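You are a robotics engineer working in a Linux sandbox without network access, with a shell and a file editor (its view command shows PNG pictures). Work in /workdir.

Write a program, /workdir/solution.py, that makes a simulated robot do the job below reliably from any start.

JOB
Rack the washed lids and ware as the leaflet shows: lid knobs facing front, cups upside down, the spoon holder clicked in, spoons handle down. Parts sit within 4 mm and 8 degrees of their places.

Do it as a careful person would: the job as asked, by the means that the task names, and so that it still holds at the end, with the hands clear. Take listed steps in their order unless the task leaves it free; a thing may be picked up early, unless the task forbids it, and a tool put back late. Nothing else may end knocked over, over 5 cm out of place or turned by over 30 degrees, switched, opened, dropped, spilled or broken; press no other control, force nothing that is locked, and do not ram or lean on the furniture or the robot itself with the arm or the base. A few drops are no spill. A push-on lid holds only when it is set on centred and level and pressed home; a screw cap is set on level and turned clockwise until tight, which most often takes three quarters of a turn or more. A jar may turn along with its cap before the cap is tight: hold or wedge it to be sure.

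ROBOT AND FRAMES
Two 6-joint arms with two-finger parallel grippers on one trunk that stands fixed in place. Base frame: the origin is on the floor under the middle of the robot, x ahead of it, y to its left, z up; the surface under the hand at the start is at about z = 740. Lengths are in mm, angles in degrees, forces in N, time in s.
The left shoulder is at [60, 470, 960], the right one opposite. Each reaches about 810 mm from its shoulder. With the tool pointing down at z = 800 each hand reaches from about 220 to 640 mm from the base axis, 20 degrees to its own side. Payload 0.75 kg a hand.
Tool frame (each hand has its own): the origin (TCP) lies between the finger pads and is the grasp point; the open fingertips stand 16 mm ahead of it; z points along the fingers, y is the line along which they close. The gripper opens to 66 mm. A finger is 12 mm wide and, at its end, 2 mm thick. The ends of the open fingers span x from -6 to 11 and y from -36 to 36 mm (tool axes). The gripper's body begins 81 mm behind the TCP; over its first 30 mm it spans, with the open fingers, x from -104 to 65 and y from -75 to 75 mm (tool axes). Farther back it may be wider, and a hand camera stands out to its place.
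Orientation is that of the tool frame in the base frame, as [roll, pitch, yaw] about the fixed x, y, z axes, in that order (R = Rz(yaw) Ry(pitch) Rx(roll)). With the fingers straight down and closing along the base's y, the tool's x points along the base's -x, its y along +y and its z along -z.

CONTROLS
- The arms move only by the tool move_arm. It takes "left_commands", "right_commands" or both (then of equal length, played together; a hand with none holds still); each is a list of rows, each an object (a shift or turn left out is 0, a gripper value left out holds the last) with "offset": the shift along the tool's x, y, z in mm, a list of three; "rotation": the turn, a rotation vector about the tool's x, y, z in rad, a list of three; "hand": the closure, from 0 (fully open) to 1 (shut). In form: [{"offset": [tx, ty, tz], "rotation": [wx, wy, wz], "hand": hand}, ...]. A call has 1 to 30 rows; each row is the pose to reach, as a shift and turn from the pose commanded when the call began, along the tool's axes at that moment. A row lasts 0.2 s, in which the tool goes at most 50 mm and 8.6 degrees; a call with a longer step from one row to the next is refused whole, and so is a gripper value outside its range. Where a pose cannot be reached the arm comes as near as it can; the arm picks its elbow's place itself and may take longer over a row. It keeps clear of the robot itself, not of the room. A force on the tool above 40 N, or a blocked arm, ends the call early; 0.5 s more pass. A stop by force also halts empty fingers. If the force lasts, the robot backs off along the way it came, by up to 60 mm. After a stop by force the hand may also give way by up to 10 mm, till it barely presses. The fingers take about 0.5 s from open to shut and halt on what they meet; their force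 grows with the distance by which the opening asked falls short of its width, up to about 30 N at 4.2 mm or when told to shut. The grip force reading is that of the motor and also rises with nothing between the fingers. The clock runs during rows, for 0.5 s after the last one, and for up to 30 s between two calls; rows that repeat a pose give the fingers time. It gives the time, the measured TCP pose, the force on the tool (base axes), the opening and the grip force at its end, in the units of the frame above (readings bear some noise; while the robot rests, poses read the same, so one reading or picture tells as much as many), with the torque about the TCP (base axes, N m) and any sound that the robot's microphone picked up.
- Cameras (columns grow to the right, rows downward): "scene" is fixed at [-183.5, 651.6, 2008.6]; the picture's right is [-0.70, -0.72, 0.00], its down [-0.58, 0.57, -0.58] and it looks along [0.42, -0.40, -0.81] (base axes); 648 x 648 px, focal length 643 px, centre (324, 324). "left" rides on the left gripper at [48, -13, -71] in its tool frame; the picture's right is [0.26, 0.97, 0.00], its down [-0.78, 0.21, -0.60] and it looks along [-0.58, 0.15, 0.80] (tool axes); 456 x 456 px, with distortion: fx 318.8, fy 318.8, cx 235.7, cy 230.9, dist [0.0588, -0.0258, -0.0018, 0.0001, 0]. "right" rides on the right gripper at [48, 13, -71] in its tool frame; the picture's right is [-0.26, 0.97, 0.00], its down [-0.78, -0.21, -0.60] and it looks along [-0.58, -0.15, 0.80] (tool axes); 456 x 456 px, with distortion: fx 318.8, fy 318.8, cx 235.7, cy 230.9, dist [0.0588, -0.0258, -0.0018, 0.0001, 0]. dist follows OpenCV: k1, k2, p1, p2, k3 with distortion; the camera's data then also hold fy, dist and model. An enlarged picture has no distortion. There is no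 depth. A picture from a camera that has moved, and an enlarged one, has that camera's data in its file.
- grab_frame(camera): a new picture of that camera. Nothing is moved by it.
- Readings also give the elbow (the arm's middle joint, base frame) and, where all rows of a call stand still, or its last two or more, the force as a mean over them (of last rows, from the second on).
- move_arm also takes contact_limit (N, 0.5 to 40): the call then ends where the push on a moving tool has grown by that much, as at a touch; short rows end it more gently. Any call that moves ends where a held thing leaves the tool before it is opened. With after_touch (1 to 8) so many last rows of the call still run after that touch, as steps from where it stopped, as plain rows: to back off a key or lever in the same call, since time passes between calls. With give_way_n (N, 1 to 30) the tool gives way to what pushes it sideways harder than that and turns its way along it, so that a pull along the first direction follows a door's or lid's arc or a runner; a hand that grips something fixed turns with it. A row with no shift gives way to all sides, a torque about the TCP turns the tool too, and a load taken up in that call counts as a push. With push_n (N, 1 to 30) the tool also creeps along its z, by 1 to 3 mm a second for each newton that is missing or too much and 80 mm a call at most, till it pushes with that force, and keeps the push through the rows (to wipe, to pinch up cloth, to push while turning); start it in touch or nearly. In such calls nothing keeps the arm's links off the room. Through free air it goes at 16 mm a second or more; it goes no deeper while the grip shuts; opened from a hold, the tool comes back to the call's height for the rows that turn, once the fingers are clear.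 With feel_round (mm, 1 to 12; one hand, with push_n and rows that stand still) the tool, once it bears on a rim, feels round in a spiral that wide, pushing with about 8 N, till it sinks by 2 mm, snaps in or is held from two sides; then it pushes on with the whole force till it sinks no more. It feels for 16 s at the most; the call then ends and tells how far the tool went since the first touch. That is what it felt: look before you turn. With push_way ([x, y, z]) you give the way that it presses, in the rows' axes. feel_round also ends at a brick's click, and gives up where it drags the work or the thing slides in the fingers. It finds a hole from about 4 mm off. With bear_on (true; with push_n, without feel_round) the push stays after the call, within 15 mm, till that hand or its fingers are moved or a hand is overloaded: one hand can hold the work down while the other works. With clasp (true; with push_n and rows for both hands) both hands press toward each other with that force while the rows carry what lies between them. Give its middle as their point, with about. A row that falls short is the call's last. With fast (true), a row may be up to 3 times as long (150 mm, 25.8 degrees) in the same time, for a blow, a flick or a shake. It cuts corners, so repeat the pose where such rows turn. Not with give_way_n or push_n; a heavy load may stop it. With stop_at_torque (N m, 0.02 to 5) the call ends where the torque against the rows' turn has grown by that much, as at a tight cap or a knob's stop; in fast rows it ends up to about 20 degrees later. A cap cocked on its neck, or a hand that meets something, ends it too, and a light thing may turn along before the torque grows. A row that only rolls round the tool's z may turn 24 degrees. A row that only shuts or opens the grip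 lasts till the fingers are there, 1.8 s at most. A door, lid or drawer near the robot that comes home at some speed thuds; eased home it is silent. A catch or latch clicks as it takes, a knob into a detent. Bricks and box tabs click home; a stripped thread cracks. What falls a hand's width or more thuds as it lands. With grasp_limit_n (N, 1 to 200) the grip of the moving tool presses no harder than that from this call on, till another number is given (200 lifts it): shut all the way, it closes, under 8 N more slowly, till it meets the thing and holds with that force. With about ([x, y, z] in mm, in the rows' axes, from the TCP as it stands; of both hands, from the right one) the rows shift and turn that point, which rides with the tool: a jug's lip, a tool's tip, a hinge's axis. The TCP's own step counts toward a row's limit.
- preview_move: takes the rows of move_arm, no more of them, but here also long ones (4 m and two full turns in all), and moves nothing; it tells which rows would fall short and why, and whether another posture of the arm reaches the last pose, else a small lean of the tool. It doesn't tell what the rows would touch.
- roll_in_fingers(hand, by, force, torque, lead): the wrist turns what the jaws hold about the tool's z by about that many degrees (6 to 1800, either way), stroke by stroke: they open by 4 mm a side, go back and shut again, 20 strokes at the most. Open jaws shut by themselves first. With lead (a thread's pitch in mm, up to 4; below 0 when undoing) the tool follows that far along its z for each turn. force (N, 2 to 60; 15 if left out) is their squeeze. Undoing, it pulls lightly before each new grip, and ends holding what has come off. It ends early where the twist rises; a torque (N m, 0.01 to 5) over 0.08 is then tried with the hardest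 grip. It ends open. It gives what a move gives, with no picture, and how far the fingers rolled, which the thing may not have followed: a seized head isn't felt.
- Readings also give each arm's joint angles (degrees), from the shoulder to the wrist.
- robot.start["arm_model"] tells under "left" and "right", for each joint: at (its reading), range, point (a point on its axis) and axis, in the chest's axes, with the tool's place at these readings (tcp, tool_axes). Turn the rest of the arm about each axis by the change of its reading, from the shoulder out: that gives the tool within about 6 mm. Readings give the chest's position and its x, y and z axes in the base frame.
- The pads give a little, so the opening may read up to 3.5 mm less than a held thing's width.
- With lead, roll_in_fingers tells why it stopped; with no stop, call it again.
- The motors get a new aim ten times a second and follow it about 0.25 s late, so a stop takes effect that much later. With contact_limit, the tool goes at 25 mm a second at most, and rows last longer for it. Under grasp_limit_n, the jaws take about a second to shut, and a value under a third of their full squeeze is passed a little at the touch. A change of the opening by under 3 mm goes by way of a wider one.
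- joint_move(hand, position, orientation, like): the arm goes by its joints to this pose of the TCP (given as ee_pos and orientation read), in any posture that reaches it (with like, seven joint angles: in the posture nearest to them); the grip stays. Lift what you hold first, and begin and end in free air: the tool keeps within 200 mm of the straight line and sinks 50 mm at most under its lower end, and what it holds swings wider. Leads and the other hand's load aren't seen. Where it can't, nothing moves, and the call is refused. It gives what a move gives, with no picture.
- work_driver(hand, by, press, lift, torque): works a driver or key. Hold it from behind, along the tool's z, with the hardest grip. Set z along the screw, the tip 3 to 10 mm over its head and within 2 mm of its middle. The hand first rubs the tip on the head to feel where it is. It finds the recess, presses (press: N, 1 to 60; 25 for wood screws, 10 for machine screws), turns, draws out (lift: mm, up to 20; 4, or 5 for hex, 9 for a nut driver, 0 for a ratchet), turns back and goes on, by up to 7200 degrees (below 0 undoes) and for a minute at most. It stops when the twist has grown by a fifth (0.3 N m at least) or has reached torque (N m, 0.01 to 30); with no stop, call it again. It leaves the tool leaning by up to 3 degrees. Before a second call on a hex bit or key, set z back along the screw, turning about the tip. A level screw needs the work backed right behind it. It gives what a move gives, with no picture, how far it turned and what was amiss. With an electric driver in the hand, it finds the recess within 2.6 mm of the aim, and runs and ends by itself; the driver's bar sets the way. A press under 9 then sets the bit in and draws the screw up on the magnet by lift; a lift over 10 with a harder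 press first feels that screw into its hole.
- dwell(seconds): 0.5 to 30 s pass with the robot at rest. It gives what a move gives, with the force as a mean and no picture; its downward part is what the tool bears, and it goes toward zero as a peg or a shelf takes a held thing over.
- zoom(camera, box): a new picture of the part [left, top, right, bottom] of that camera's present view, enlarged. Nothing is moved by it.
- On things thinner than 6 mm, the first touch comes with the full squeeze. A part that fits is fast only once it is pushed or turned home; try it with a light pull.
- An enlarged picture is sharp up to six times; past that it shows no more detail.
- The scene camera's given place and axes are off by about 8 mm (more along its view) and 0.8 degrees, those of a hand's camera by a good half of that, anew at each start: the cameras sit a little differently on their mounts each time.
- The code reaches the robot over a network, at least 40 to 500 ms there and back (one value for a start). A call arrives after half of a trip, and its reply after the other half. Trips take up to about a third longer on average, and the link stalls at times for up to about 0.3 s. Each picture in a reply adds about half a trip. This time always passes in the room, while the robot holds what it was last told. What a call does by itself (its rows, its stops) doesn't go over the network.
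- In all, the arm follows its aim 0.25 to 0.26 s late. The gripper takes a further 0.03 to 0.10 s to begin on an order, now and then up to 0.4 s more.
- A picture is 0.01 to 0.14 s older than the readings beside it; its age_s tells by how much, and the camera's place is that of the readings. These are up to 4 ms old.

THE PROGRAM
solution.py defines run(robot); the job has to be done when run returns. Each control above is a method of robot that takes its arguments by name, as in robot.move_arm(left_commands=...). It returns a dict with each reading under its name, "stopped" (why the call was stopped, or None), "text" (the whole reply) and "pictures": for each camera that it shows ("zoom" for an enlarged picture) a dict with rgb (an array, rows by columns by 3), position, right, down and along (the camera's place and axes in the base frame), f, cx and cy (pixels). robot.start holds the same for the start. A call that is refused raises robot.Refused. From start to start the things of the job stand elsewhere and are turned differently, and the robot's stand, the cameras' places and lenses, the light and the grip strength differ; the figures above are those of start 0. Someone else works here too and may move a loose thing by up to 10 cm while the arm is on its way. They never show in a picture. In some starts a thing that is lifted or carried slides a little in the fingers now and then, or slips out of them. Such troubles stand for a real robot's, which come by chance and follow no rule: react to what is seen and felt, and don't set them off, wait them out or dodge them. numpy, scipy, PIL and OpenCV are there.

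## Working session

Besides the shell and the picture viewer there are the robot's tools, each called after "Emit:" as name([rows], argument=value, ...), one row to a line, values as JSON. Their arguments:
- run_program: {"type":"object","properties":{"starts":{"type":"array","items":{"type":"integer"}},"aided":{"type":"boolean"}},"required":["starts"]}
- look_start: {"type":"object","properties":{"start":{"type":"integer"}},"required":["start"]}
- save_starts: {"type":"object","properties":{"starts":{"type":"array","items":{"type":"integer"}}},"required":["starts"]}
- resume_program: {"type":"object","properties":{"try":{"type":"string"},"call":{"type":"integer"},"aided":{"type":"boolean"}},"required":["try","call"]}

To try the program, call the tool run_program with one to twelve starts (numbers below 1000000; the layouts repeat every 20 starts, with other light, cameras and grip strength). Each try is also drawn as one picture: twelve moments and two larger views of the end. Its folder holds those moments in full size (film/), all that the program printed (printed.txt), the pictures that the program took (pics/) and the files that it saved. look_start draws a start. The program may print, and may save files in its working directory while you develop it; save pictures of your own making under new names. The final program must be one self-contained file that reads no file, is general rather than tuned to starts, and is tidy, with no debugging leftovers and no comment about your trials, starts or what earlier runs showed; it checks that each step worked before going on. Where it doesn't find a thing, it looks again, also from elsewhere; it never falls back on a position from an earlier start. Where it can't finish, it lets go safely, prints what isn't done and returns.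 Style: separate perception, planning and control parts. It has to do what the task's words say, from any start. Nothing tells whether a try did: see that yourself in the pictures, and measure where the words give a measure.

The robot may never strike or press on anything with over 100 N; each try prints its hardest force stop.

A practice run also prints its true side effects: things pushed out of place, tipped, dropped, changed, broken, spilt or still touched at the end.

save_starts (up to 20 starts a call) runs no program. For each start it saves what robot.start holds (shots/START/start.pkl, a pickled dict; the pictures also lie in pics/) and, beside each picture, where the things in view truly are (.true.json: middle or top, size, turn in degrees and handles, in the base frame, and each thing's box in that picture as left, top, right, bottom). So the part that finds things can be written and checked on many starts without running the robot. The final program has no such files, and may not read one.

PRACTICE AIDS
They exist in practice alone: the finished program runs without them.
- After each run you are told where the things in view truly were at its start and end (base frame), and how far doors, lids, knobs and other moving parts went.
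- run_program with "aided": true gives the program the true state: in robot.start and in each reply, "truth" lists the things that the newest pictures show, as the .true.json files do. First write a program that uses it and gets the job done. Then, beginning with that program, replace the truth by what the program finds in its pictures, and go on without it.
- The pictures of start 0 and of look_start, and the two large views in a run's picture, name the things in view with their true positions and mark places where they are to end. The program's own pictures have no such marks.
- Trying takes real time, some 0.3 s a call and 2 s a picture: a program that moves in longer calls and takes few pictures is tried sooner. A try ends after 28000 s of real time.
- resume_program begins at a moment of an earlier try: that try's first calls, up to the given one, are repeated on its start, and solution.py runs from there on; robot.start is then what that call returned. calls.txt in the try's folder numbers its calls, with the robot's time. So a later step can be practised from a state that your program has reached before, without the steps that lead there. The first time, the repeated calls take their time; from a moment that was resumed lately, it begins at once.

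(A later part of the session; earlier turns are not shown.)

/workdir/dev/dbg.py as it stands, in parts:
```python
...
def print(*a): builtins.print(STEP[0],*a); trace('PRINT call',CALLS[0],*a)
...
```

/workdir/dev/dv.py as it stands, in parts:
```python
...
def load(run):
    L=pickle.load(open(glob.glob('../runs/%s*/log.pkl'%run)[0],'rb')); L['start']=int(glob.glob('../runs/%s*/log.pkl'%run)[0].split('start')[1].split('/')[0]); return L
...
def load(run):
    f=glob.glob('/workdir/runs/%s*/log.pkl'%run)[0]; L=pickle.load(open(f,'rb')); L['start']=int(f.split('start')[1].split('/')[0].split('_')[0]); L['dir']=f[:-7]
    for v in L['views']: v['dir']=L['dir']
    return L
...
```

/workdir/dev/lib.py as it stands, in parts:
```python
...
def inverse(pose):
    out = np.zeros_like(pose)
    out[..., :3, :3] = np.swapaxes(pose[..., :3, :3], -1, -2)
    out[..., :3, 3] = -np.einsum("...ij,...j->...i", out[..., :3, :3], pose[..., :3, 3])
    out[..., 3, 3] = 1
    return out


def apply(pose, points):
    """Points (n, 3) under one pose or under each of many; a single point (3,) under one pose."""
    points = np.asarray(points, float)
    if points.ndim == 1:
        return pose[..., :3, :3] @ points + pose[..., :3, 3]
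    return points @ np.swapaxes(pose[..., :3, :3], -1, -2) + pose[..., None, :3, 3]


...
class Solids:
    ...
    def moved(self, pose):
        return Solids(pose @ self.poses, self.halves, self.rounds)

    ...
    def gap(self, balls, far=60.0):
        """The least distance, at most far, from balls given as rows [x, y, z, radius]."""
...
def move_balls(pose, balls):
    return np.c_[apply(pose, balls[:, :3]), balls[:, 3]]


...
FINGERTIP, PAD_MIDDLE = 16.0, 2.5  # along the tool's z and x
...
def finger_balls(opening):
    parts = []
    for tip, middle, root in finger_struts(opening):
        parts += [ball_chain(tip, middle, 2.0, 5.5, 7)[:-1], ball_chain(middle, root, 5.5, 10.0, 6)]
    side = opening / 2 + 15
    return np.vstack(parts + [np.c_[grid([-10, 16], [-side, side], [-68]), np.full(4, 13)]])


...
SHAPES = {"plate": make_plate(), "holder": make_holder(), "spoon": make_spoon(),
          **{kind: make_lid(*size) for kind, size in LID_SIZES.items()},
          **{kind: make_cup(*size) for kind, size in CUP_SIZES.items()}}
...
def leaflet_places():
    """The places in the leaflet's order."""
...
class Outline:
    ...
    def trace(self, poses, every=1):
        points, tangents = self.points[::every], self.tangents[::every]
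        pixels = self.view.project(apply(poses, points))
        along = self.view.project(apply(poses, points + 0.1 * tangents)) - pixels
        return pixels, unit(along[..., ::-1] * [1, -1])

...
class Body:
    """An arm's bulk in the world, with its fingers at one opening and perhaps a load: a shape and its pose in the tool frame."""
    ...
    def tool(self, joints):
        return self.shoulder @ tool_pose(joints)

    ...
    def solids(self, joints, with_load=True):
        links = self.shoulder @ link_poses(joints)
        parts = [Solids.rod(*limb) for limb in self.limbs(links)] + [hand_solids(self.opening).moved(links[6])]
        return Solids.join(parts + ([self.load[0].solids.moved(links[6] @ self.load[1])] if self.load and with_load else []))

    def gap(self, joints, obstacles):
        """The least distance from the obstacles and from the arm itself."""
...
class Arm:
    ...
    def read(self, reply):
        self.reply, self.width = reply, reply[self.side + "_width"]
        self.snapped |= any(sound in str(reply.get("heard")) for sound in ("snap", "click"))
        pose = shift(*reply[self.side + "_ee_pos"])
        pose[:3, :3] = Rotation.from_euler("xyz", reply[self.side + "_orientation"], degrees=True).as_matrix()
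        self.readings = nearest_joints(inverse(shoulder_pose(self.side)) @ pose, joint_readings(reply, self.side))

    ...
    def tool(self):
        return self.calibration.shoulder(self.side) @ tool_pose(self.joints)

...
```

View /tmp/a.png

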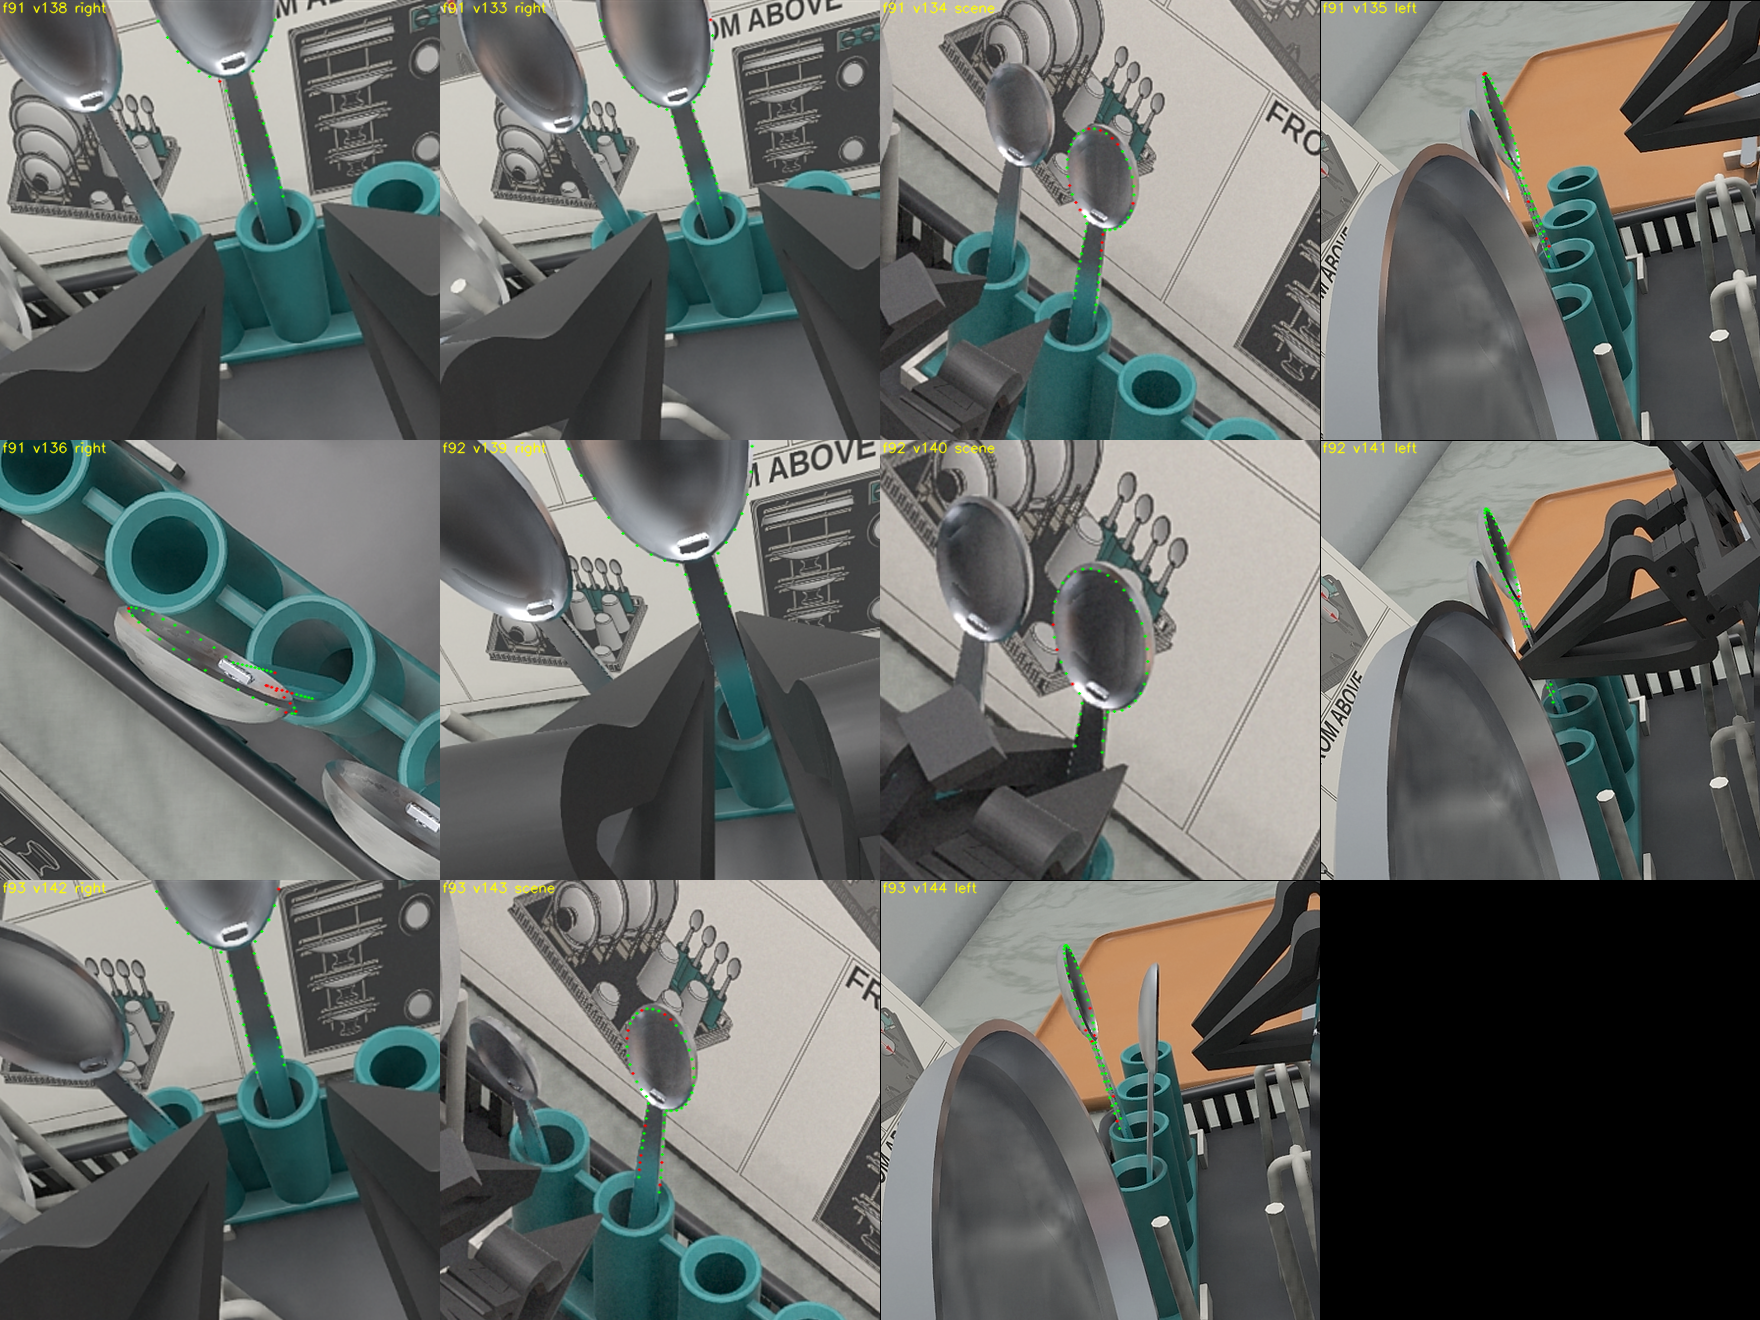

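```bash
cd /workdir/dev; python3 - <<'E'
from dv import *
L=load('032_start215'); M={m[0]:m for m in L['moves']}
for s in L['servo']:
    if 468<=s['call']<=490 or 526<=s['call']<=537:
        if s['side']!='right': continue
        B=Body('right',L['shoulders']['right'],20); T=inverse(L['rack'])@B.tool(s['j1']); G=inverse(L['rack'])@B.tool(s['goal']); r=M[s['call']][3]
        print(s['call'],s['n'],'tip',apply(T,[PAD_MIDDLE,0,FINGERTIP]).round(1),'goal',apply(G,[PAD_MIDDLE,0,FINGERTIP]).round(1),'F',r['right_ft_force'],'w',r['right_width'],r.get('heard'))
print([(c,m[3].get('heard')) for c,m in M.items() if m[3].get('heard')])
import collections
for d in sorted(glob.glob('/workdir/runs/029_start*')+glob.glob('/workdir/runs/03[012]_start*')):
    L=load(d.split('/')[-1]); c0=min([m[0] for m in L['moves'] if 'snap' in str(m[3].get('heard'))]+[9999])
    H=collections.Counter((int(t['centre'][2]),t['tilt']) for c,tr in L['truth'] for t in tr if 'holder' in t['name'] and c>c0)
    print(d[-3:],dict(H),[(m[0],m[3]['heard']) for m in L['moves'] if m[3].get('heard')][:8])
E
```

```text
469 5 tip [115.1 -81.9  98. ] goal [116.7 -80.6  98.3] F [-9.9, -3.6, 4.4] w 23.6 None
470 2 tip [124.1 -79.9  94.2] goal [125.  -80.3  94.9] F [-10.4, -4.4, 4.5] w 23.6 None
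471 1 tip [129.3 -80.   92.4] goal [129.6 -80.2  92.9] F [-10.9, -3.5, 4.8] w 23.6 None
473 1 tip [129.9 -80.5  99. ] goal [129.6 -80.2  99.9] F [11.1, 5.3, -10.6] w 8.0 None
478 2 tip [129.  -81.3 100.3] goal [128.3 -81.4  99.1] F [-1.6, -1.4, -6.6] w 8.0 None
479 1 tip [129.1 -81.4  99.2] goal [128.3 -81.4  99.1] F [-5.2, -2.8, 5.0] w 8.0 None
480 1 tip [128.7 -82.4  94.2] goal [128.3 -81.4  95.8] F [1.9, 0.9, 4.8] w 8.0 None
481 1 tip [128.2 -81.   92.4] goal [128.3 -81.4  92.4] F [0.2, -1.2, 7.3] w 8.0 None
482 1 tip [130.7 -80.7  92. ] goal [128.3 -81.4  87.1] F [-8.3, -3.3, 9.9] w 8.0 None
483 1 tip [130.5 -80.8  92.1] goal [128.3 -81.4  87.1] F [4.8, 1.1, 5.8] w 8.0 None
484 1 tip [130.3 -80.9  91.8] goal [128.3 -81.4  87.1] F [7.6, 3.3, 1.9] w 8.0 None
485 1 tip [129.7 -81.   91.5] goal [128.3 -81.4  87.1] F [7.1, 2.5, 4.4] w 8.0 None
486 1 tip [129.  -81.   91.5] goal [128.3 -81.4  87.1] F [7.5, 2.3, 3.5] w 8.0 None
487 1 tip [128.8 -80.5  91.5] goal [128.3 -81.4  87.1] F [8.5, 3.5, 3.6] w 8.0 None
489 7 tip [ 78.  -81.  108.1] goal [ 83.  -80.2 111.5] F [11.3, 4.9, -8.8] w 24.0 None
527 1 tip [ 128.5 -118.3  105.5] goal [ 128.6 -117.7  105.5] F [8.6, 3.2, -10.2] w 7.5 None
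528 1 tip [ 129.1 -118.6  102.6] goal [ 128.6 -117.7  102.2] F [-10.6, -4.7, 4.6] w 7.5 None
529 1 tip [ 129.2 -117.2  100.7] goal [ 128.6 -117.7   98.8] F [-8.7, -3.6, 6.1] w 7.5 None
530 1 tip [ 130.3 -117.2  100.8] goal [ 128.6 -117.7   95.6] F [-7.9, -3.5, 6.1] w 7.5 None
531 1 tip [ 130.4 -117.6  100.6] goal [ 128.6 -117.7   95.6] F [1.9, 1.4, 4.4] w 7.5 None
532 1 tip [ 130.1 -118.1  100.3] goal [ 128.6 -117.7   95.6] F [2.6, -0.1, 3.0] w 7.5 None
533 1 tip [ 130.1 -117.7  100.4] goal [ 128.6 -117.7   95.6] F [7.3, 2.9, 2.7] w 7.5 None
534 1 tip [ 129.7 -117.5  100.4] goal [ 128.6 -117.7   95.6] F [10.6, 3.2, 3.3] w 7.5 None
535 1 tip [ 129.1 -117.1  100.2] goal [ 128.6 -117.7   95.6] F [9.9, 3.9, 3.7] w 7.5 None
537 7 tip [  78.9 -115.9  117.5] goal [  83.  -115.5  119.7] F [11.5, 3.0, -8.3] w 24.5 None
[(350, 'snap')]
100 {(788, 1): 18, (788, 2): 256, (788, 0): 7} [(388, 'snap')]
101 {(787, 1): 55, (787, 0): 27, (787, 2): 131} [(305, 'snap')]
102 {(788, 1): 188} [(349, 'snap')]
103 {(788, 1): 291} [(306, 'snap')]
104 {(787, 0): 240} [(298, 'snap')]
105 {(787, 0): 231} [(334, 'snap')]
106 {(788, 1): 42, (788, 2): 159} [(402, 'snap')]
107 {(788, 1): 244} [(333, 'snap')]
108 {(787, 0): 238} [(315, 'snap')]
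109 {(787, 0): 232, (787, 1): 2} [(316, 'snap')]
110 {(787, 0): 203} [(376, 'snap')]
111 {(787, 2): 196, (787, 1): 68, (787, 0): 21} [(383, 'snap')]
123 {(787, 0): 44, (787, 1): 5, (788, 3): 168, (788, 2): 49, (788, 4): 2} [(190, 'snap')]
124 {(787, 2): 26, (787, 1): 101, (787, 0): 122} [(217, 'snap')]
126 {(788, 3): 90, (788, 1): 12, (788, 2): 19, (787, 2): 66, (787, 1): 33, (787, 0): 41} [(144, 'snap')]
128 {(787, 0): 167, (787, 2): 36, (787, 3): 1, (788, 2): 6, (787, 1): 1} [(197, 'snap')]
131 {(788, 3): 36, (788, 1): 74, (788, 2): 35, (787, 0): 13, (787, 1): 73, (787, 2): 27} [(138, 'snap')]
132 {(788, 2): 19, (788, 1): 5, (787, 0): 208, (787, 1): 13, (788, 4): 19, (788, 7): 5, (788, 0): 2} [(156, 'snap')]
133 {(788, 2): 44, (788, 1): 25, (787, 2): 1, (787, 1): 99, (787, 0): 123, (788, 3): 3} [(134, 'snap')]
134 {(787, 0): 255, (787, 1): 12, (787, 2): 1} [(187, 'snap')]
135 {(788, 1): 231, (788, 3): 1, (788, 2): 11} [(127, 'snap')]
136 {(787, 0): 122, (788, 3): 24, (788, 1): 7, (788, 0): 5, (787, 1): 96, (787, 2): 28} [(131, 'snap')]
138 {(787, 1): 50, (787, 0): 179, (787, 2): 29} [(128, 'snap')]
139 {(788, 1): 56, (787, 0): 97, (788, 2): 14, (787, 2): 4, (787, 1): 97} [(167, 'snap')]
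142 {} [(190, 'thud')]
145 {(787, 0): 83, (787, 1): 50, (787, 2): 11} [(143, 'snap')]
149 {(787, 0): 93, (788, 3): 1, (788, 2): 28, (788, 0): 2, (787, 1): 20} [(149, 'snap')]
157 {(787, 0): 106, (787, 1): 37} [(157, 'snap')]
202 {(787, 2): 12, (787, 0): 151, (787, 1): 27} [(411, 'snap')]
203 {(787, 0): 221} [(329, 'snap')]
207 {(788, 1): 50, (787, 0): 132, (787, 1): 3} [(327, 'snap')]
209 {(788, 2): 45, (788, 1): 6, (787, 0): 160} [(336, 'snap')]
212 {(788, 4): 14, (787, 0): 12, (788, 1): 16, (787, 1): 102} [(440, 'snap')]
213 {(788, 2): 28, (788, 0): 2, (787, 0): 13, (787, 1): 64, (787, 2): 82} [(357, 'snap')]
214 {(787, 1): 13, (787, 0): 166} [(343, 'snap')]
215 {(787, 1): 22, (787, 0): 153, (788, 4): 11, (788, 1): 2, (788, 3): 12} [(350, 'snap')]
216 {(787, 0): 176, (787, 1): 43} [(306, 'snap')]
217 {(787, 0): 141} [(411, 'snap')]
218 {(788, 1): 54, (787, 0): 148} [(337, 'snap')]
219 {(787, 1): 23, (787, 0): 149} [(319, 'snap')]
```

```bash
cd /workdir/dev; grep -h "slipped\|has slid" ../runs/0{18,19,20,21,28,29,30,31,32}_*/printed.txt | sort | uniq -c | sort -rn | head -20; grep -l "slipped" ../runs/0{29,30,31,32}_*/printed.txt;  python3 - <<'E'
from dv import *
import re
D=[]
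for d in sorted(glob.glob('/workdir/runs/032_start*')):
    L=load(d.split('/')[-1]); M={m[0]:m[3] for m in L['moves']}; txt=open(d+'/trace.txt').read(); out=''
    for side,c in re.findall(r'let_go (\w+) c(\d+)',txt):
        c=int(c); S=[s for s in L['servo'] if s['side']==side and s['call']<=c][-1:]
        if S and S[0]['held'] and S[0]['held'][0]=='spoon':
            s=S[0]; T=inverse(L['rack'])@Body(side,L['shoulders'][side],20).tool(s['j1']); dp=np.array(M[c+1][side+'_ee_pos'])-M[s['call']][side+'_ee_pos']
            low=move_balls(T,finger_balls(24)); hs=SHAPES['holder'].solids.moved(leaflet_places()[4].pose)
            out+=' (%.1f %.1f|g%.0f)'%(dp[0],dp[2],hs.gap(low))
    print(d[-3:],out)
E
```

```text
      8 [13] Trouble: the bowl has slid in the right hand.
      5 [12] Trouble: the bowl has slid in the right hand.
      2 [5] Trouble: the spoon has slipped out of the right hand.
      1 [8] Trouble: the spoon has slipped out of the right hand.
      1 [5] Trouble: the spoon has slid in the right hand.
      1 [4] Trouble: the holder has slipped out of the right hand.
      1 [1] Trouble: the large lid has slipped out of the left hand.
      1 [1] Trouble: the large lid has slid in the left hand.
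      1 [12] Trouble: the bowl has slipped out of the right hand.
      1 [0] Trouble: the plate has slipped out of the right hand.
../runs/029_start111/printed.txt
../runs/031_start142/printed.txt
../runs/032_start202/printed.txt
../runs/032_start209/printed.txt
../runs/032_start213/printed.txt
../runs/032_start214/printed.txt
202  (-0.4 -1.3|g57) (-0.3 -0.5|g23) (-2.1 -6.1|g23) (-0.5 -2.6|g16)
203  (-1.7 -2.4|g20) (-1.3 -2.6|g15) (0.0 -0.2|g17) (-1.4 -3.2|g14)
207  (-2.5 -7.8|g21) (-0.6 -2.2|g20) (-2.2 -5.5|g15) (-2.5 -6.3|g13)
209  (-0.8 -3.5|g22) (-3.0 -9.2|g19) (-3.0 -7.0|g15)
212  (-0.1 0.2|g57) (0.0 0.1|g13) (0.0 0.2|g14) (-2.2 -5.7|g16)
213  (1.2 -2.8|g19) (-0.7 -2.4|g19) (-2.9 -3.3|g20)
214  (-2.0 -6.1|g56) (-2.7 -4.3|g55) (-4.5 -6.4|g55) (-3.2 -6.2|g55) (-0.9 -3.7|g20) (-2.7 -6.1|g20) (-3.9 -5.3|g16)
215  (-0.5 -2.1|g57) (-4.1 -6.4|g22) (-4.2 -7.1|g7) (-4.4 -5.6|g16) (-2.6 -5.1|g20)
216  (0.0 0.1|g58) (0.1 0.2|g14) (0.0 0.2|g13) (0.0 0.1|g12) (0.0 0.3|g12) (0.0 0.2|g16) (0.1 0.2|g14)
217  (-0.4 -0.1|g57) (-0.1 -0.3|g19) (-0.3 -0.2|g21) (-1.9 -8.0|g16) (0.1 0.2|g16)
218  (0.3 0.3|g56) (0.0 -1.9|g55) (-1.1 -2.6|g19) (-3.6 -5.7|g21) (-4.5 -5.5|g15) (-4.6 -5.8|g15) (-5.4 -5.6|g13)
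219  (-2.3 -3.3|g57) (-3.2 -6.6|g20) (-2.8 -5.9|g21) (-3.8 -7.4|g16)
```

```bash
cd /workdir/dev; awk '/^STEP 5/,/^STEP 6/' ../runs/032_start207/trace.txt | grep -v "find_pushed_rack\|find_lost\|find_things" | cut -c1-190 | head -75;  python3 - <<'E'
from dv import *
L=load('032_start207')
last=None
for c,tr in L['truth']:
    if 330<c<470:
        b=[(t['centre'],t['tilt'],t['yaw']) for t in tr if 'dessert' in t['name'] and t['centre'][0]<425]
        if b!=last and b: print(c,b); last=b
E
```

```text
STEP 5 spoon call 334 t 714 cpu 78
  fit#72 c338 fit_unmoved spoon [101, 100] sup 0.92 {0: 86, 1: 96} seen 2.0 tw [-0.8  0.6 -0.1 -0.1  0.  -0.1]
  fit#73 c341 fit_unmoved spoon [102, 101, 100] sup 0.91 {0: 91, 1: 86, 2: 95} seen 2.5 tw [ 0.2 -0.3 -0.2 -0.1 -0.  -0.1]
  settle [-1.8 -1.7  4.5] -> [-0.1 -0.5  0.4] 1 calls
  shut c345 right: width 5.0 force 32.8 az 56 el 66 [  9.  22. 134.  67.  19.  33.]
  in fill move_on pick
PRINT call 346 Trouble: the fingers closed to 5 mm, which is not the spoon.
 > withdraw left c348
 > withdraw right c348
  fit#74 c356 fit_unmoved spoon [103] sup 0.90 {0: 90} seen 1.0 tw [ 1.8 -3.6 -0.2  0.  -0.   1.7]
  fit#75 c359 fit_unmoved spoon [104, 103] sup 0.88 {0: 82, 1: 91} seen 1.5 tw [ 0.1 -0.6 -0.   0.  -0.  -0. ]
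  settle [ 0.1 -2.2  4.7] -> [0.2 0.  0.7] 1 calls
  shut c363 right: width 5.0 force 32.9 az 58 el 66 [  8.  21. 134.  66.  20.  32.]
  in fill move_on pick
PRINT call 364 Trouble: the fingers closed to 5 mm, which is not the spoon.
 > withdraw left c366
 > withdraw right c366
  fit#76 c374 fit_unmoved spoon [105] sup 0.92 {0: 92} seen 1.0 tw [-0.8 -9.9 -1.6  0.1 -0.1 10.9]
  fit#77 c377 fit_unmoved spoon [106, 105] sup 0.90 {0: 84, 1: 92} seen 1.5 tw [ 0.6 -2.   1.   0.  -0.1 -0.1]
  settle [-1.8 -1.2  5.2] -> [1.1 0.6 0.6] 10 calls
  shut c390 right: width 5.0 force 32.4 az 69 el 66 [  7.  23. 132.  57.  25.  29.]
  in fill move_on pick
PRINT call 391 Trouble: the fingers closed to 5 mm, which is not the spoon.
 > withdraw left c393
 > withdraw right c393
  fit#78 c401 is_gone spoon [107] sup 0.42 {0: 41} seen 1.0 tw [ 2.3 -1.  -0.5  0.   0.1 -4. ]
  fit#79 c406 fit_unmoved spoon [108, 109, 110] sup 0.78 {0: 90, 1: 55, 2: 87} seen 3.0 tw [ -0.4 -11.4  -3.8  -0.   -0.   -6.6]
  fit#82 c409 fit_unmoved spoon [111, 108, 109, 110] sup 0.91 {0: 84, 1: 92, 2: 92, 3: 92} seen 3.5 tw [-0.1  0.2 -1.9  0.  -0.3 -0.1]
  settle [-1.4 -2.1  4.5] -> [-0.1  0.4 -0.2] 2 calls
  shut c414 right: width 4.0 force 32.2 az 75 el 69 [  8.  21. 134.  50.  25.  47.]
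  in fill move_on pick
PRINT call 415 Trouble: the fingers closed to 4 mm, which is not the spoon.
 > withdraw left c417
 > withdraw right c417
  fit#83 c425 is_gone spoon [112] sup 0.32 {0: 32} seen 0.9 tw [-2.5 -1.7  0.6  0.  -0.   0.9]
  fit#84 c425 is_gone spoon [112] sup 0.57 {0: 56} seen 0.8 tw [-1.3  0.4  0.8 -0.  -0.   1.3]
  fit#85 c425 is_gone spoon [112] sup 0.64 {0: 64} seen 0.8 tw [-0.7 -2.1  0.1  0.   0.1 -2.7]
  fit#86 c430 fit_unmoved spoon [113, 114, 115] sup 0.68 {0: 75, 1: 62, 2: 65} seen 3.0 tw [-5.4 -3.  -1.4 -0.  -0.  -9.6]
  in fill move_on pick approach look_over
PRINT call 430 Trouble: the spoon is not where it was.
 > withdraw left c432
 > withdraw right c432
 > seek c433
  fit#94 c442 seek spoon [116, 117, 118, 119] sup 0.71 {0: 64, 1: 71, 2: 66, 3: 81} seen 4.0 tw [ -6.4  -3.6  -3.   -9.4  -0.  -10.3]
  fit#102 c442 seek spoon [116, 117, 118, 119] sup 0.91 {0: 98, 1: 86, 2: 92, 3: 87} seen 4.0 tw [ 0.4 -0.1  0.5 -0.  -0.1 -0. ]
  fit#103 c442 seek spoon [116, 117, 118, 119] sup 0.89 {0: 93, 1: 87, 2: 87, 3: 86} seen 1.9 tw [-0.1 -0.   4.  -1.8  0.2  0.1]
  fit#104 c442 seek spoon [116, 117, 118, 119] sup 0.90 {0: 97, 1: 81, 2: 92, 3: 87} seen 4.0 tw [ 2.2 -6.5  1.4  1.1 -3.3  3.3]
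  fit#105 c442 seek spoon [116, 117, 118, 119] sup 0.82 {0: 97, 1: 57, 2: 68, 3: 100} seen 3.8 tw [  8.9  -5.   -0.2 -40.4   4.   -7.6]
  fit#106 c442 seek spoon [116, 117, 118, 119] sup 0.65 {0: 56, 1: 41, 2: 100, 3: 68} seen 3.8 tw [  4.5  -0.7   4.9 -21.6  -3.    6.1]
  fit#107 c445 fit_unmoved spoon [121, 120] sup 0.94 {0: 88, 1: 98} seen 2.0 tw [-0.7  0.8 -0.8  0.  -0.   0. ]
  fit#108 c449 fit_unmoved spoon [122, 121, 120] sup 0.96 {0: 95, 1: 93, 2: 100} seen 2.5 tw [-0.4 -0.4 -0.1  0.   0.  -0.1]
  !! call 453 move_arm stops so far: 1, the hardest at 40 N / stopped in row 1 (right hand): the force on the tool passed its limit at 40 N (the readings are from after the stop); the comman
  in fill move_on pick reach settle slide follow play
PRINT call 453 Trouble: the right arm was stopped: stopped in row 1 (right hand): the force on the tool passed its limit at 40 N (the readings are from after the stop); the commanded pose is
 > withdraw left c455
 > withdraw right c455
  RESULT 5 tube 1 FAIL [-282.  -208.2  -19.    88.3  -73.2] yaw -76
STEP 6 spoon call 461 t 1000 cpu 121
STEP 5 spoon call 982 t 1870 cpu 191
  fit#200 c984 fit_unmoved spoon [270] sup 0.89 {0: 88} seen 1.0 tw [ 0.4  0.2 -0.1 -0.   0.   0. ]
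  fit#201 c987 fit_unmoved spoon [271, 270] sup 0.89 {0: 90, 1: 88} seen 2.0 tw [-0.2  0.1 -0.1 -0.   0.   0.1]
  !! call 990 move_arm stops so far: 2, the hardest at 41 N / stopped in row 2 (right hand): the force on the tool passed its limit at 41 N (the readings are from after the stop); the comman
  in fill move_on pick reach settle slide follow play
PRINT call 990 Trouble: the right arm was stopped: stopped in row 2 (right hand): the force on the tool passed its limit at 41 N (the readings are from after the stop); the commanded pose is
 > withdraw left c992
 > withdraw right c992
  fit#202 c1000 fit_unmoved spoon [272] sup 0.92 {0: 92} seen 1.0 tw [ 0.4  0.1  0.5 -0.   0.  -0. ]
  fit#203 c1003 fit_unmoved spoon [273, 272] sup 0.90 {0: 87, 1: 92} seen 2.0 tw [-0.  -0.1 -0.  -0.   0.   0. ]
  !! call 1007 move_arm stops so far: 3, the hardest at 48 N / stopped in row 2 (right hand): the force on the tool passed its limit at 48 N (the readings are from after the stop); the comma
  in fill move_on pick reach settle slide follow play
PRINT call 1007 Trouble: the right arm was stopped: stopped in row 2 (right hand): the force on the tool passed its limit at 48 N (the readings are from after the stop); the commanded pose i
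 > withdraw left c1009
 > withdraw right c1009
  fit#204 c1017 fit_unmoved spoon [274] sup 0.91 {0: 91} seen 1.0 tw [-0.1  0.  -0.6 -0.   0.   0.2]
  fit#205 c1020 fit_unmoved spoon [275, 274] sup 0.89 {0: 88, 1: 90} seen 2.0 tw [-0.4  0.  -0.1 -0.   0.  -0.1]
331 [([400.0, -306.0, 754.0], 0, -90.0)]
356 [([396.0, -307.0, 754.0], 0, -89.0)]
374 [([385.0, -308.0, 753.0], 2, -79.0)]
401 [([373.0, -311.0, 746.0], 2, -85.0)]
425 [([361.0, -304.0, 742.0], 2, -94.0)]
```

```bash
cd /workdir/dev; wc -l src/*.py; cat src/10_geometry.py src/20_robot.py
```

```text
   214 src/10_geometry.py
   125 src/20_robot.py
   252 src/30_things.py
   326 src/40_perception.py
   189 src/45_finding.py
   278 src/50_planning.py
   153 src/55_grips.py
   228 src/60_control.py
   593 src/70_job.py
  2358 total
"""Racks a plate, three lids, a spoon holder, four spoons, three tumblers and two bowls as the leaflet shows.

Parts of this file: geometry, measures, perception, planning, control, and the job itself.
Lengths are in mm, angles in degrees unless a name says otherwise; poses are 4 x 4 matrices.
"""
import itertools
import math

import cv2
import numpy as np
from scipy import ndimage
from scipy.sparse import csgraph
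from scipy.spatial.transform import Rotation

# ======================================================================================================================
# Geometry
# ======================================================================================================================

EX, EY, EZ = np.eye(3)
DEG = math.pi / 180
norm = np.linalg.norm


def unit(v):
    v = np.asarray(v, float)
    return v / np.maximum(norm(v, axis=-1, keepdims=True), 1e-9)


def shift(x=0.0, y=0.0, z=0.0):
    pose = np.eye(4)
    pose[:3, 3] = x, y, z
    return pose


def turn(axis, angle):
    """Rotation about the axis 0, 1 or 2; an array of angles gives an array of poses."""
    angle = np.asarray(angle, float) * DEG
    i, j = (axis + 1) % 3, (axis + 2) % 3
    pose = np.zeros(angle.shape + (4, 4))
    pose[..., axis, axis] = pose[..., 3, 3] = 1
    pose[..., i, i] = pose[..., j, j] = np.cos(angle)
    pose[..., j, i] = np.sin(angle)
    pose[..., i, j] = -pose[..., j, i]
    return pose


def rot_x(angle):
    return turn(0, angle)


def rot_y(angle):
    return turn(1, angle)


def rot_z(angle):
    return turn(2, angle)


def frame(origin, z, x=None):
    """The pose at origin whose z is the given one and whose x is nearest to the given one."""
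    z = unit(z)
    if x is None:
        x = EX if abs(z[0]) < 0.9 else EY
    y = unit(np.cross(z, x))
    pose = shift(*origin)
    pose[:3, :3] = np.c_[np.cross(y, z), y, z]
    return pose


def inverse(pose):
    out = np.zeros_like(pose)
    out[..., :3, :3] = np.swapaxes(pose[..., :3, :3], -1, -2)
    out[..., :3, 3] = -np.einsum("...ij,...j->...i", out[..., :3, :3], pose[..., :3, 3])
    out[..., 3, 3] = 1
    return out


def apply(pose, points):
    """Points (n, 3) under one pose or under each of many; a single point (3,) under one pose."""
    points = np.asarray(points, float)
    if points.ndim == 1:
        return pose[..., :3, :3] @ points + pose[..., :3, 3]
    return points @ np.swapaxes(pose[..., :3, :3], -1, -2) + pose[..., None, :3, 3]


def from_twist(twist):
    """Pose from [shift, rotation vector in degrees]."""
    twist = np.asarray(twist, float)
    pose = np.zeros(twist.shape[:-1] + (4, 4))
    pose[..., :3, :3] = Rotation.from_rotvec(twist[..., 3:] * DEG).as_matrix()
    pose[..., :3, 3] = twist[..., :3]
    pose[..., 3, 3] = 1
    return pose


def to_twist(pose):
    return np.concatenate([pose[..., :3, 3], Rotation.from_matrix(pose[..., :3, :3]).as_rotvec() / DEG], -1)


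def between(a, b, share):
    """The pose that share of the straight way from a to b."""
    return a @ from_twist(np.multiply.outer(share, to_twist(inverse(a) @ b)))


def angle_between(a, b):
    return math.acos(np.clip(unit(a) @ unit(b), -1, 1)) / DEG


def heading(pose):
    return math.atan2(pose[1, 0], pose[0, 0]) / DEG


def circle(count):
    angle = (np.arange(count) + 0.5) * 2 * math.pi / count
    return np.c_[np.cos(angle), np.sin(angle), np.zeros(count)]


def grid(*ranges):
    return np.array(list(itertools.product(*ranges)), float)


class Solids:
    """A set of boxes and cylinders, for distances and lines of sight. A cylinder's axis is its own z."""

    def __init__(self, poses=(), halves=(), rounds=()):
        self.poses = np.reshape(poses, (-1, 4, 4))
        self.halves = np.reshape(halves, (-1, 3))
        self.rounds = np.array(rounds, bool)

    @staticmethod
    def box(corner, opposite):
        corner, opposite = np.array(corner, float), np.array(opposite, float)
        return Solids(shift(*(corner + opposite) / 2), abs(opposite - corner) / 2, [False])

    @staticmethod
    def rod(start, end, radius):
        start, end = np.array(start, float), np.array(end, float)
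        return Solids(frame((start + end) / 2, end - start), [radius, radius, norm(end - start) / 2], [True])

    @staticmethod
    def disc(radius, low, high):
        return Solids.rod([0, 0, low], [0, 0, high], radius)

    @staticmethod
    def join(parts):
        parts = [Solids(), *parts]
        return Solids(*(np.concatenate([getattr(p, key) for p in parts]) for key in ("poses", "halves", "rounds")))

    def __add__(self, other):
        return Solids.join([self, other])

    def moved(self, pose):
        return Solids(pose @ self.poses, self.halves, self.rounds)

    def grown(self, by):
        return Solids(self.poses, np.maximum(self.halves + by, 0.01), self.rounds)

    def only(self, chosen):
        return Solids(self.poses[chosen], self.halves[chosen], self.rounds[chosen])

    def _local(self, points):
        return (points[None] - self.poses[:, None, :3, 3]) @ self.poses[:, :3, :3]

    def distances(self, points):
        """Signed distance of each point from each solid, as (solids, points)."""
        local = abs(self._local(points))
        local[self.rounds, :, 0] = np.hypot(local[self.rounds, :, 0], local[self.rounds, :, 1])
        local[self.rounds, :, 1] = -1e6
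        local -= self.halves[:, None]
        return norm(np.maximum(local, 0), axis=2) + np.minimum(local.max(2), 0)

    def gap(self, balls, far=60.0):
        """The least distance, at most far, from balls given as rows [x, y, z, radius]."""
        if not len(balls) or not len(self.rounds):
            return far
        middle = (balls[:, :3].min(0) + balls[:, :3].max(0)) / 2
        extent = (norm(balls[:, :3] - middle, axis=1) + balls[:, 3]).max()
        near = self.only(self.distances(middle[None])[:, 0] < extent + far)
        return float((near.distances(balls[:, :3]) - balls[:, 3]).min(initial=far))

    def hide(self, eye, points):
        """Which of the points are hidden from the eye."""
        return self.free_share(eye, points) < 1

    def free_share(self, eye, points):
        """How much of the way from the eye to each point is free."""
        if not len(points) or not len(self.rounds):
            return np.ones(len(points))
        start = self._local(eye[None])
        way = self._local(points) - start
        way[abs(way) < 1e-9] = 1e-9
        first, second = (-self.halves[:, None] - start) / way, (self.halves[:, None] - start) / way
        enter, leave = np.minimum(first, second).max(2), np.maximum(first, second).min(2)
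        a = (way[..., :2] ** 2).sum(2)
        b = (way[..., :2] * start[..., :2]).sum(2)
        root = b * b - a * ((start[..., :2] ** 2).sum(2) - self.halves[:, :1] ** 2)
        half = np.sqrt(np.maximum(root, 0))
        rounds = self.rounds[:, None]
        enter = np.where(rounds, np.maximum(enter, (-b - half) / a), enter)
        leave = np.where(rounds, np.minimum(leave, (-b + half) / a), leave)
        return np.where((enter < leave) & (leave > 0), enter, 1.0).min(0, initial=1.0)


def ball_chain(start, end, first_radius, last_radius, count):
    share = np.linspace(0, 1, count)[:, None]
    return (1 - share) * np.r_[start, first_radius] + share * np.r_[end, last_radius]


def ball_ring(radius, height, ball, count):
    return np.c_[circle(count) * radius + [0, 0, height], np.full(count, ball)]


def move_balls(pose, balls):
    return np.c_[apply(pose, balls[:, :3]), balls[:, 3]]


# ======================================================================================================================
# Measures of the robot
# ======================================================================================================================

SIDES = ("left", "right")
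MIRROR = {"left": -1, "right": 1}
DOWN = rot_y(180)
JOINT_LOW = np.array([-175.0, -104, 2, -175, -105, -175])
JOINT_HIGH = np.array([175.0, 70, 178, 175, 126, 175])
JOINT_AXES = (2, 1, 1, 0, 1, 0)
UPPER_ARM, ELBOW_OFFSET, FOREARM, HAND_LENGTH = 300.0, 59.55, 300.0, 200.0
LINKS = [np.eye(4), np.eye(4), shift(ELBOW_OFFSET, 0, UPPER_ARM) @ rot_y(-90), shift(200), shift(100), shift(70)]
FLANGE_TO_TOOL = shift(130) @ rot_y(90)
LINK_MASSES = [(1, 0.79, (20, 0, 260)), (2, 0.32, (105, 0, 0)), (3, 0.41, (51, 0, 0)), (4, 0.115, (47, 0, 10)),
               (5, 0.59, (66, 0, 14))]
FULL_OPENING = 66.0
FINGERTIP, PAD_MIDDLE = 16.0, 2.5  # along the tool's z and x


def other(side):
    return SIDES[1 - SIDES.index(side)]


def shoulder_pose(side):
    return shift(60, -470 * MIRROR[side], 960)


def camera_mount(side):
    """A hand camera's nominal pose in the tool frame."""
    sign = MIRROR[side]
    return frame([48.0, 12.7 * sign, -70.7], [-0.5767, -0.1528 * sign, 0.8026], [-0.2561 * sign, 0.9666, 0])


def link_poses(joints):
    """Poses of the six links and the tool in the shoulder's frame, as (..., 7, 4, 4)."""
    joints = np.asarray(joints, float)
    poses, pose = [], np.eye(4)
    for i, (link, axis) in enumerate(zip(LINKS, JOINT_AXES)):
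        pose = pose @ link @ turn(axis, joints[..., i])
        poses.append(pose)
    return np.stack(poses + [pose @ FLANGE_TO_TOOL], -3)


def tool_pose(joints):
    return link_poses(joints)[..., 6, :, :]


def solve_joints(pose):
    """Both wrist postures (..., 2, 6) that give a tool pose in the shoulder's frame; NaN where it is out of reach."""
    wrist = pose[..., :3, 3] - HAND_LENGTH * pose[..., :3, 2]
    out = np.hypot(wrist[..., 0], wrist[..., 1])
    span = np.hypot(out, wrist[..., 2])
    upper, bend = math.hypot(UPPER_ARM, ELBOW_OFFSET), math.atan2(ELBOW_OFFSET, UPPER_ARM) / DEG
    span = np.where((span > 30) & (span < upper + FOREARM), span, np.nan)
    waist = np.arctan2(wrist[..., 1], wrist[..., 0]) / DEG
    rise = np.arctan2(wrist[..., 2], out) + np.arccos((upper ** 2 + span ** 2 - FOREARM ** 2) / (2 * upper * span))
    shoulder = 90 - bend - rise / DEG
    elbow = 180 + bend - np.arccos((upper ** 2 + FOREARM ** 2 - span ** 2) / (2 * upper * FOREARM)) / DEG
    rest = rot_y(90 - shoulder - elbow) @ rot_z(-waist) @ pose @ rot_y(-90)
    return np.stack([np.stack([waist, shoulder, elbow,
                               np.arctan2(sign * rest[..., 1, 0], -sign * rest[..., 2, 0]) / DEG,
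                               sign * np.arccos(np.clip(rest[..., 0, 0], -1, 1)) / DEG,
                               np.arctan2(sign * rest[..., 0, 1], sign * rest[..., 0, 2]) / DEG], -1)
                     for sign in (1, -1)], -2)


def nearest_joints(pose, near):
    """The posture for a pose that is nearest to the given one, its rolls unwrapped towards it."""
    options = near + (solve_joints(pose) - near + 180) % 360 - 180
    return options[np.argmin(np.nan_to_num(abs(options - near).sum(1), nan=1e9))]


def gravity_torques(joints):
    """What the arm's own weight puts on each joint, in N m."""
    poses = link_poses(joints)
    torques = np.zeros(6)
    for link, mass, centre in LINK_MASSES:
        levers = (apply(poses[link], centre) - poses[:link + 1, :3, 3]) / 1000
        axes = poses[np.arange(link + 1), :3, JOINT_AXES[:link + 1]]
        torques[:link + 1] += (np.cross(levers, [0, 0, -9.81 * mass]) * axes).sum(1)
    return torques


def finger_struts(opening):
    """Each finger is a wedge-shaped frame of two struts. Gives their tips, middles and roots in the tool frame."""
    return [np.array([[tip, sign * (opening / 2 + 1.3), 14.0], [middle, sign * (opening / 2 + 7), -10],
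                      [root, sign * (opening / 2 + 16), -52]])
            for sign in (-1, 1) for tip, middle, root in ((-1.0, -7.0, -18.0), (6.0, 12.0, 26.0))]


def finger_balls(opening):
    parts = []
    for tip, middle, root in finger_struts(opening):
        parts += [ball_chain(tip, middle, 2.0, 5.5, 7)[:-1], ball_chain(middle, root, 5.5, 10.0, 6)]
    side = opening / 2 + 15
    return np.vstack(parts + [np.c_[grid([-10, 16], [-side, side], [-68]), np.full(4, 13)]])


def hand_balls(side):
    """The gripper without its fingers: rail, motor, bracket and camera."""
    return np.vstack([np.c_[grid([-10, 14], np.linspace(-60, 60, 7), [-92]), np.full(14, 19)],
                      np.c_[grid([-21, 25], [-69, 69], [-83, -101]), np.full(8, 9)],
                      ball_chain([0, 0, -120], [0, 0, -200], 35, 36, 4), [[-48, 0, -120, 20]],
                      np.c_[grid([-91, -72], [-9, 9], [-110, -126]), np.full(8, 18)],
                      ball_chain([32, 13 * MIRROR[side], -85], [55, 13 * MIRROR[side], -81], 10, 14, 2)])


def hand_solids(opening):
    """The gripper as something that blocks the view, in the tool frame."""
    parts = [Solids.box([-28, -76, -108], [32, 76, -76]), Solids.box([-108, -23, -140], [-40, 23, -95]),
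             Solids.rod([0, 0, -108], [0, 0, -200], 35)]
    for tip, middle, root in finger_struts(opening):
        parts += [Solids.rod(tip + 3 * EZ, (tip + middle) / 2, 4.5), Solids.rod((tip + middle) / 2, middle, 7),
                  Solids.rod(middle, (middle + root) / 2, 9.5), Solids.rod((middle + root) / 2, root - 12 * EZ, 12)]
    return Solids.join(parts)


def limb_ends(links):
    """Upper arm, elbow and forearm as (start, end, radius), from the link poses."""
    bend = apply(links[1], [0, 0, UPPER_ARM])
    points = links[:, :3, 3]
    return [(points[1], bend, 40), (bend, points[2], 50), (points[2], apply(links[2], [240, 0, 0]), 42),
            (apply(links[2], [200, 0, 0]), apply(links[3], [125, 0, 0]), 46)]
```

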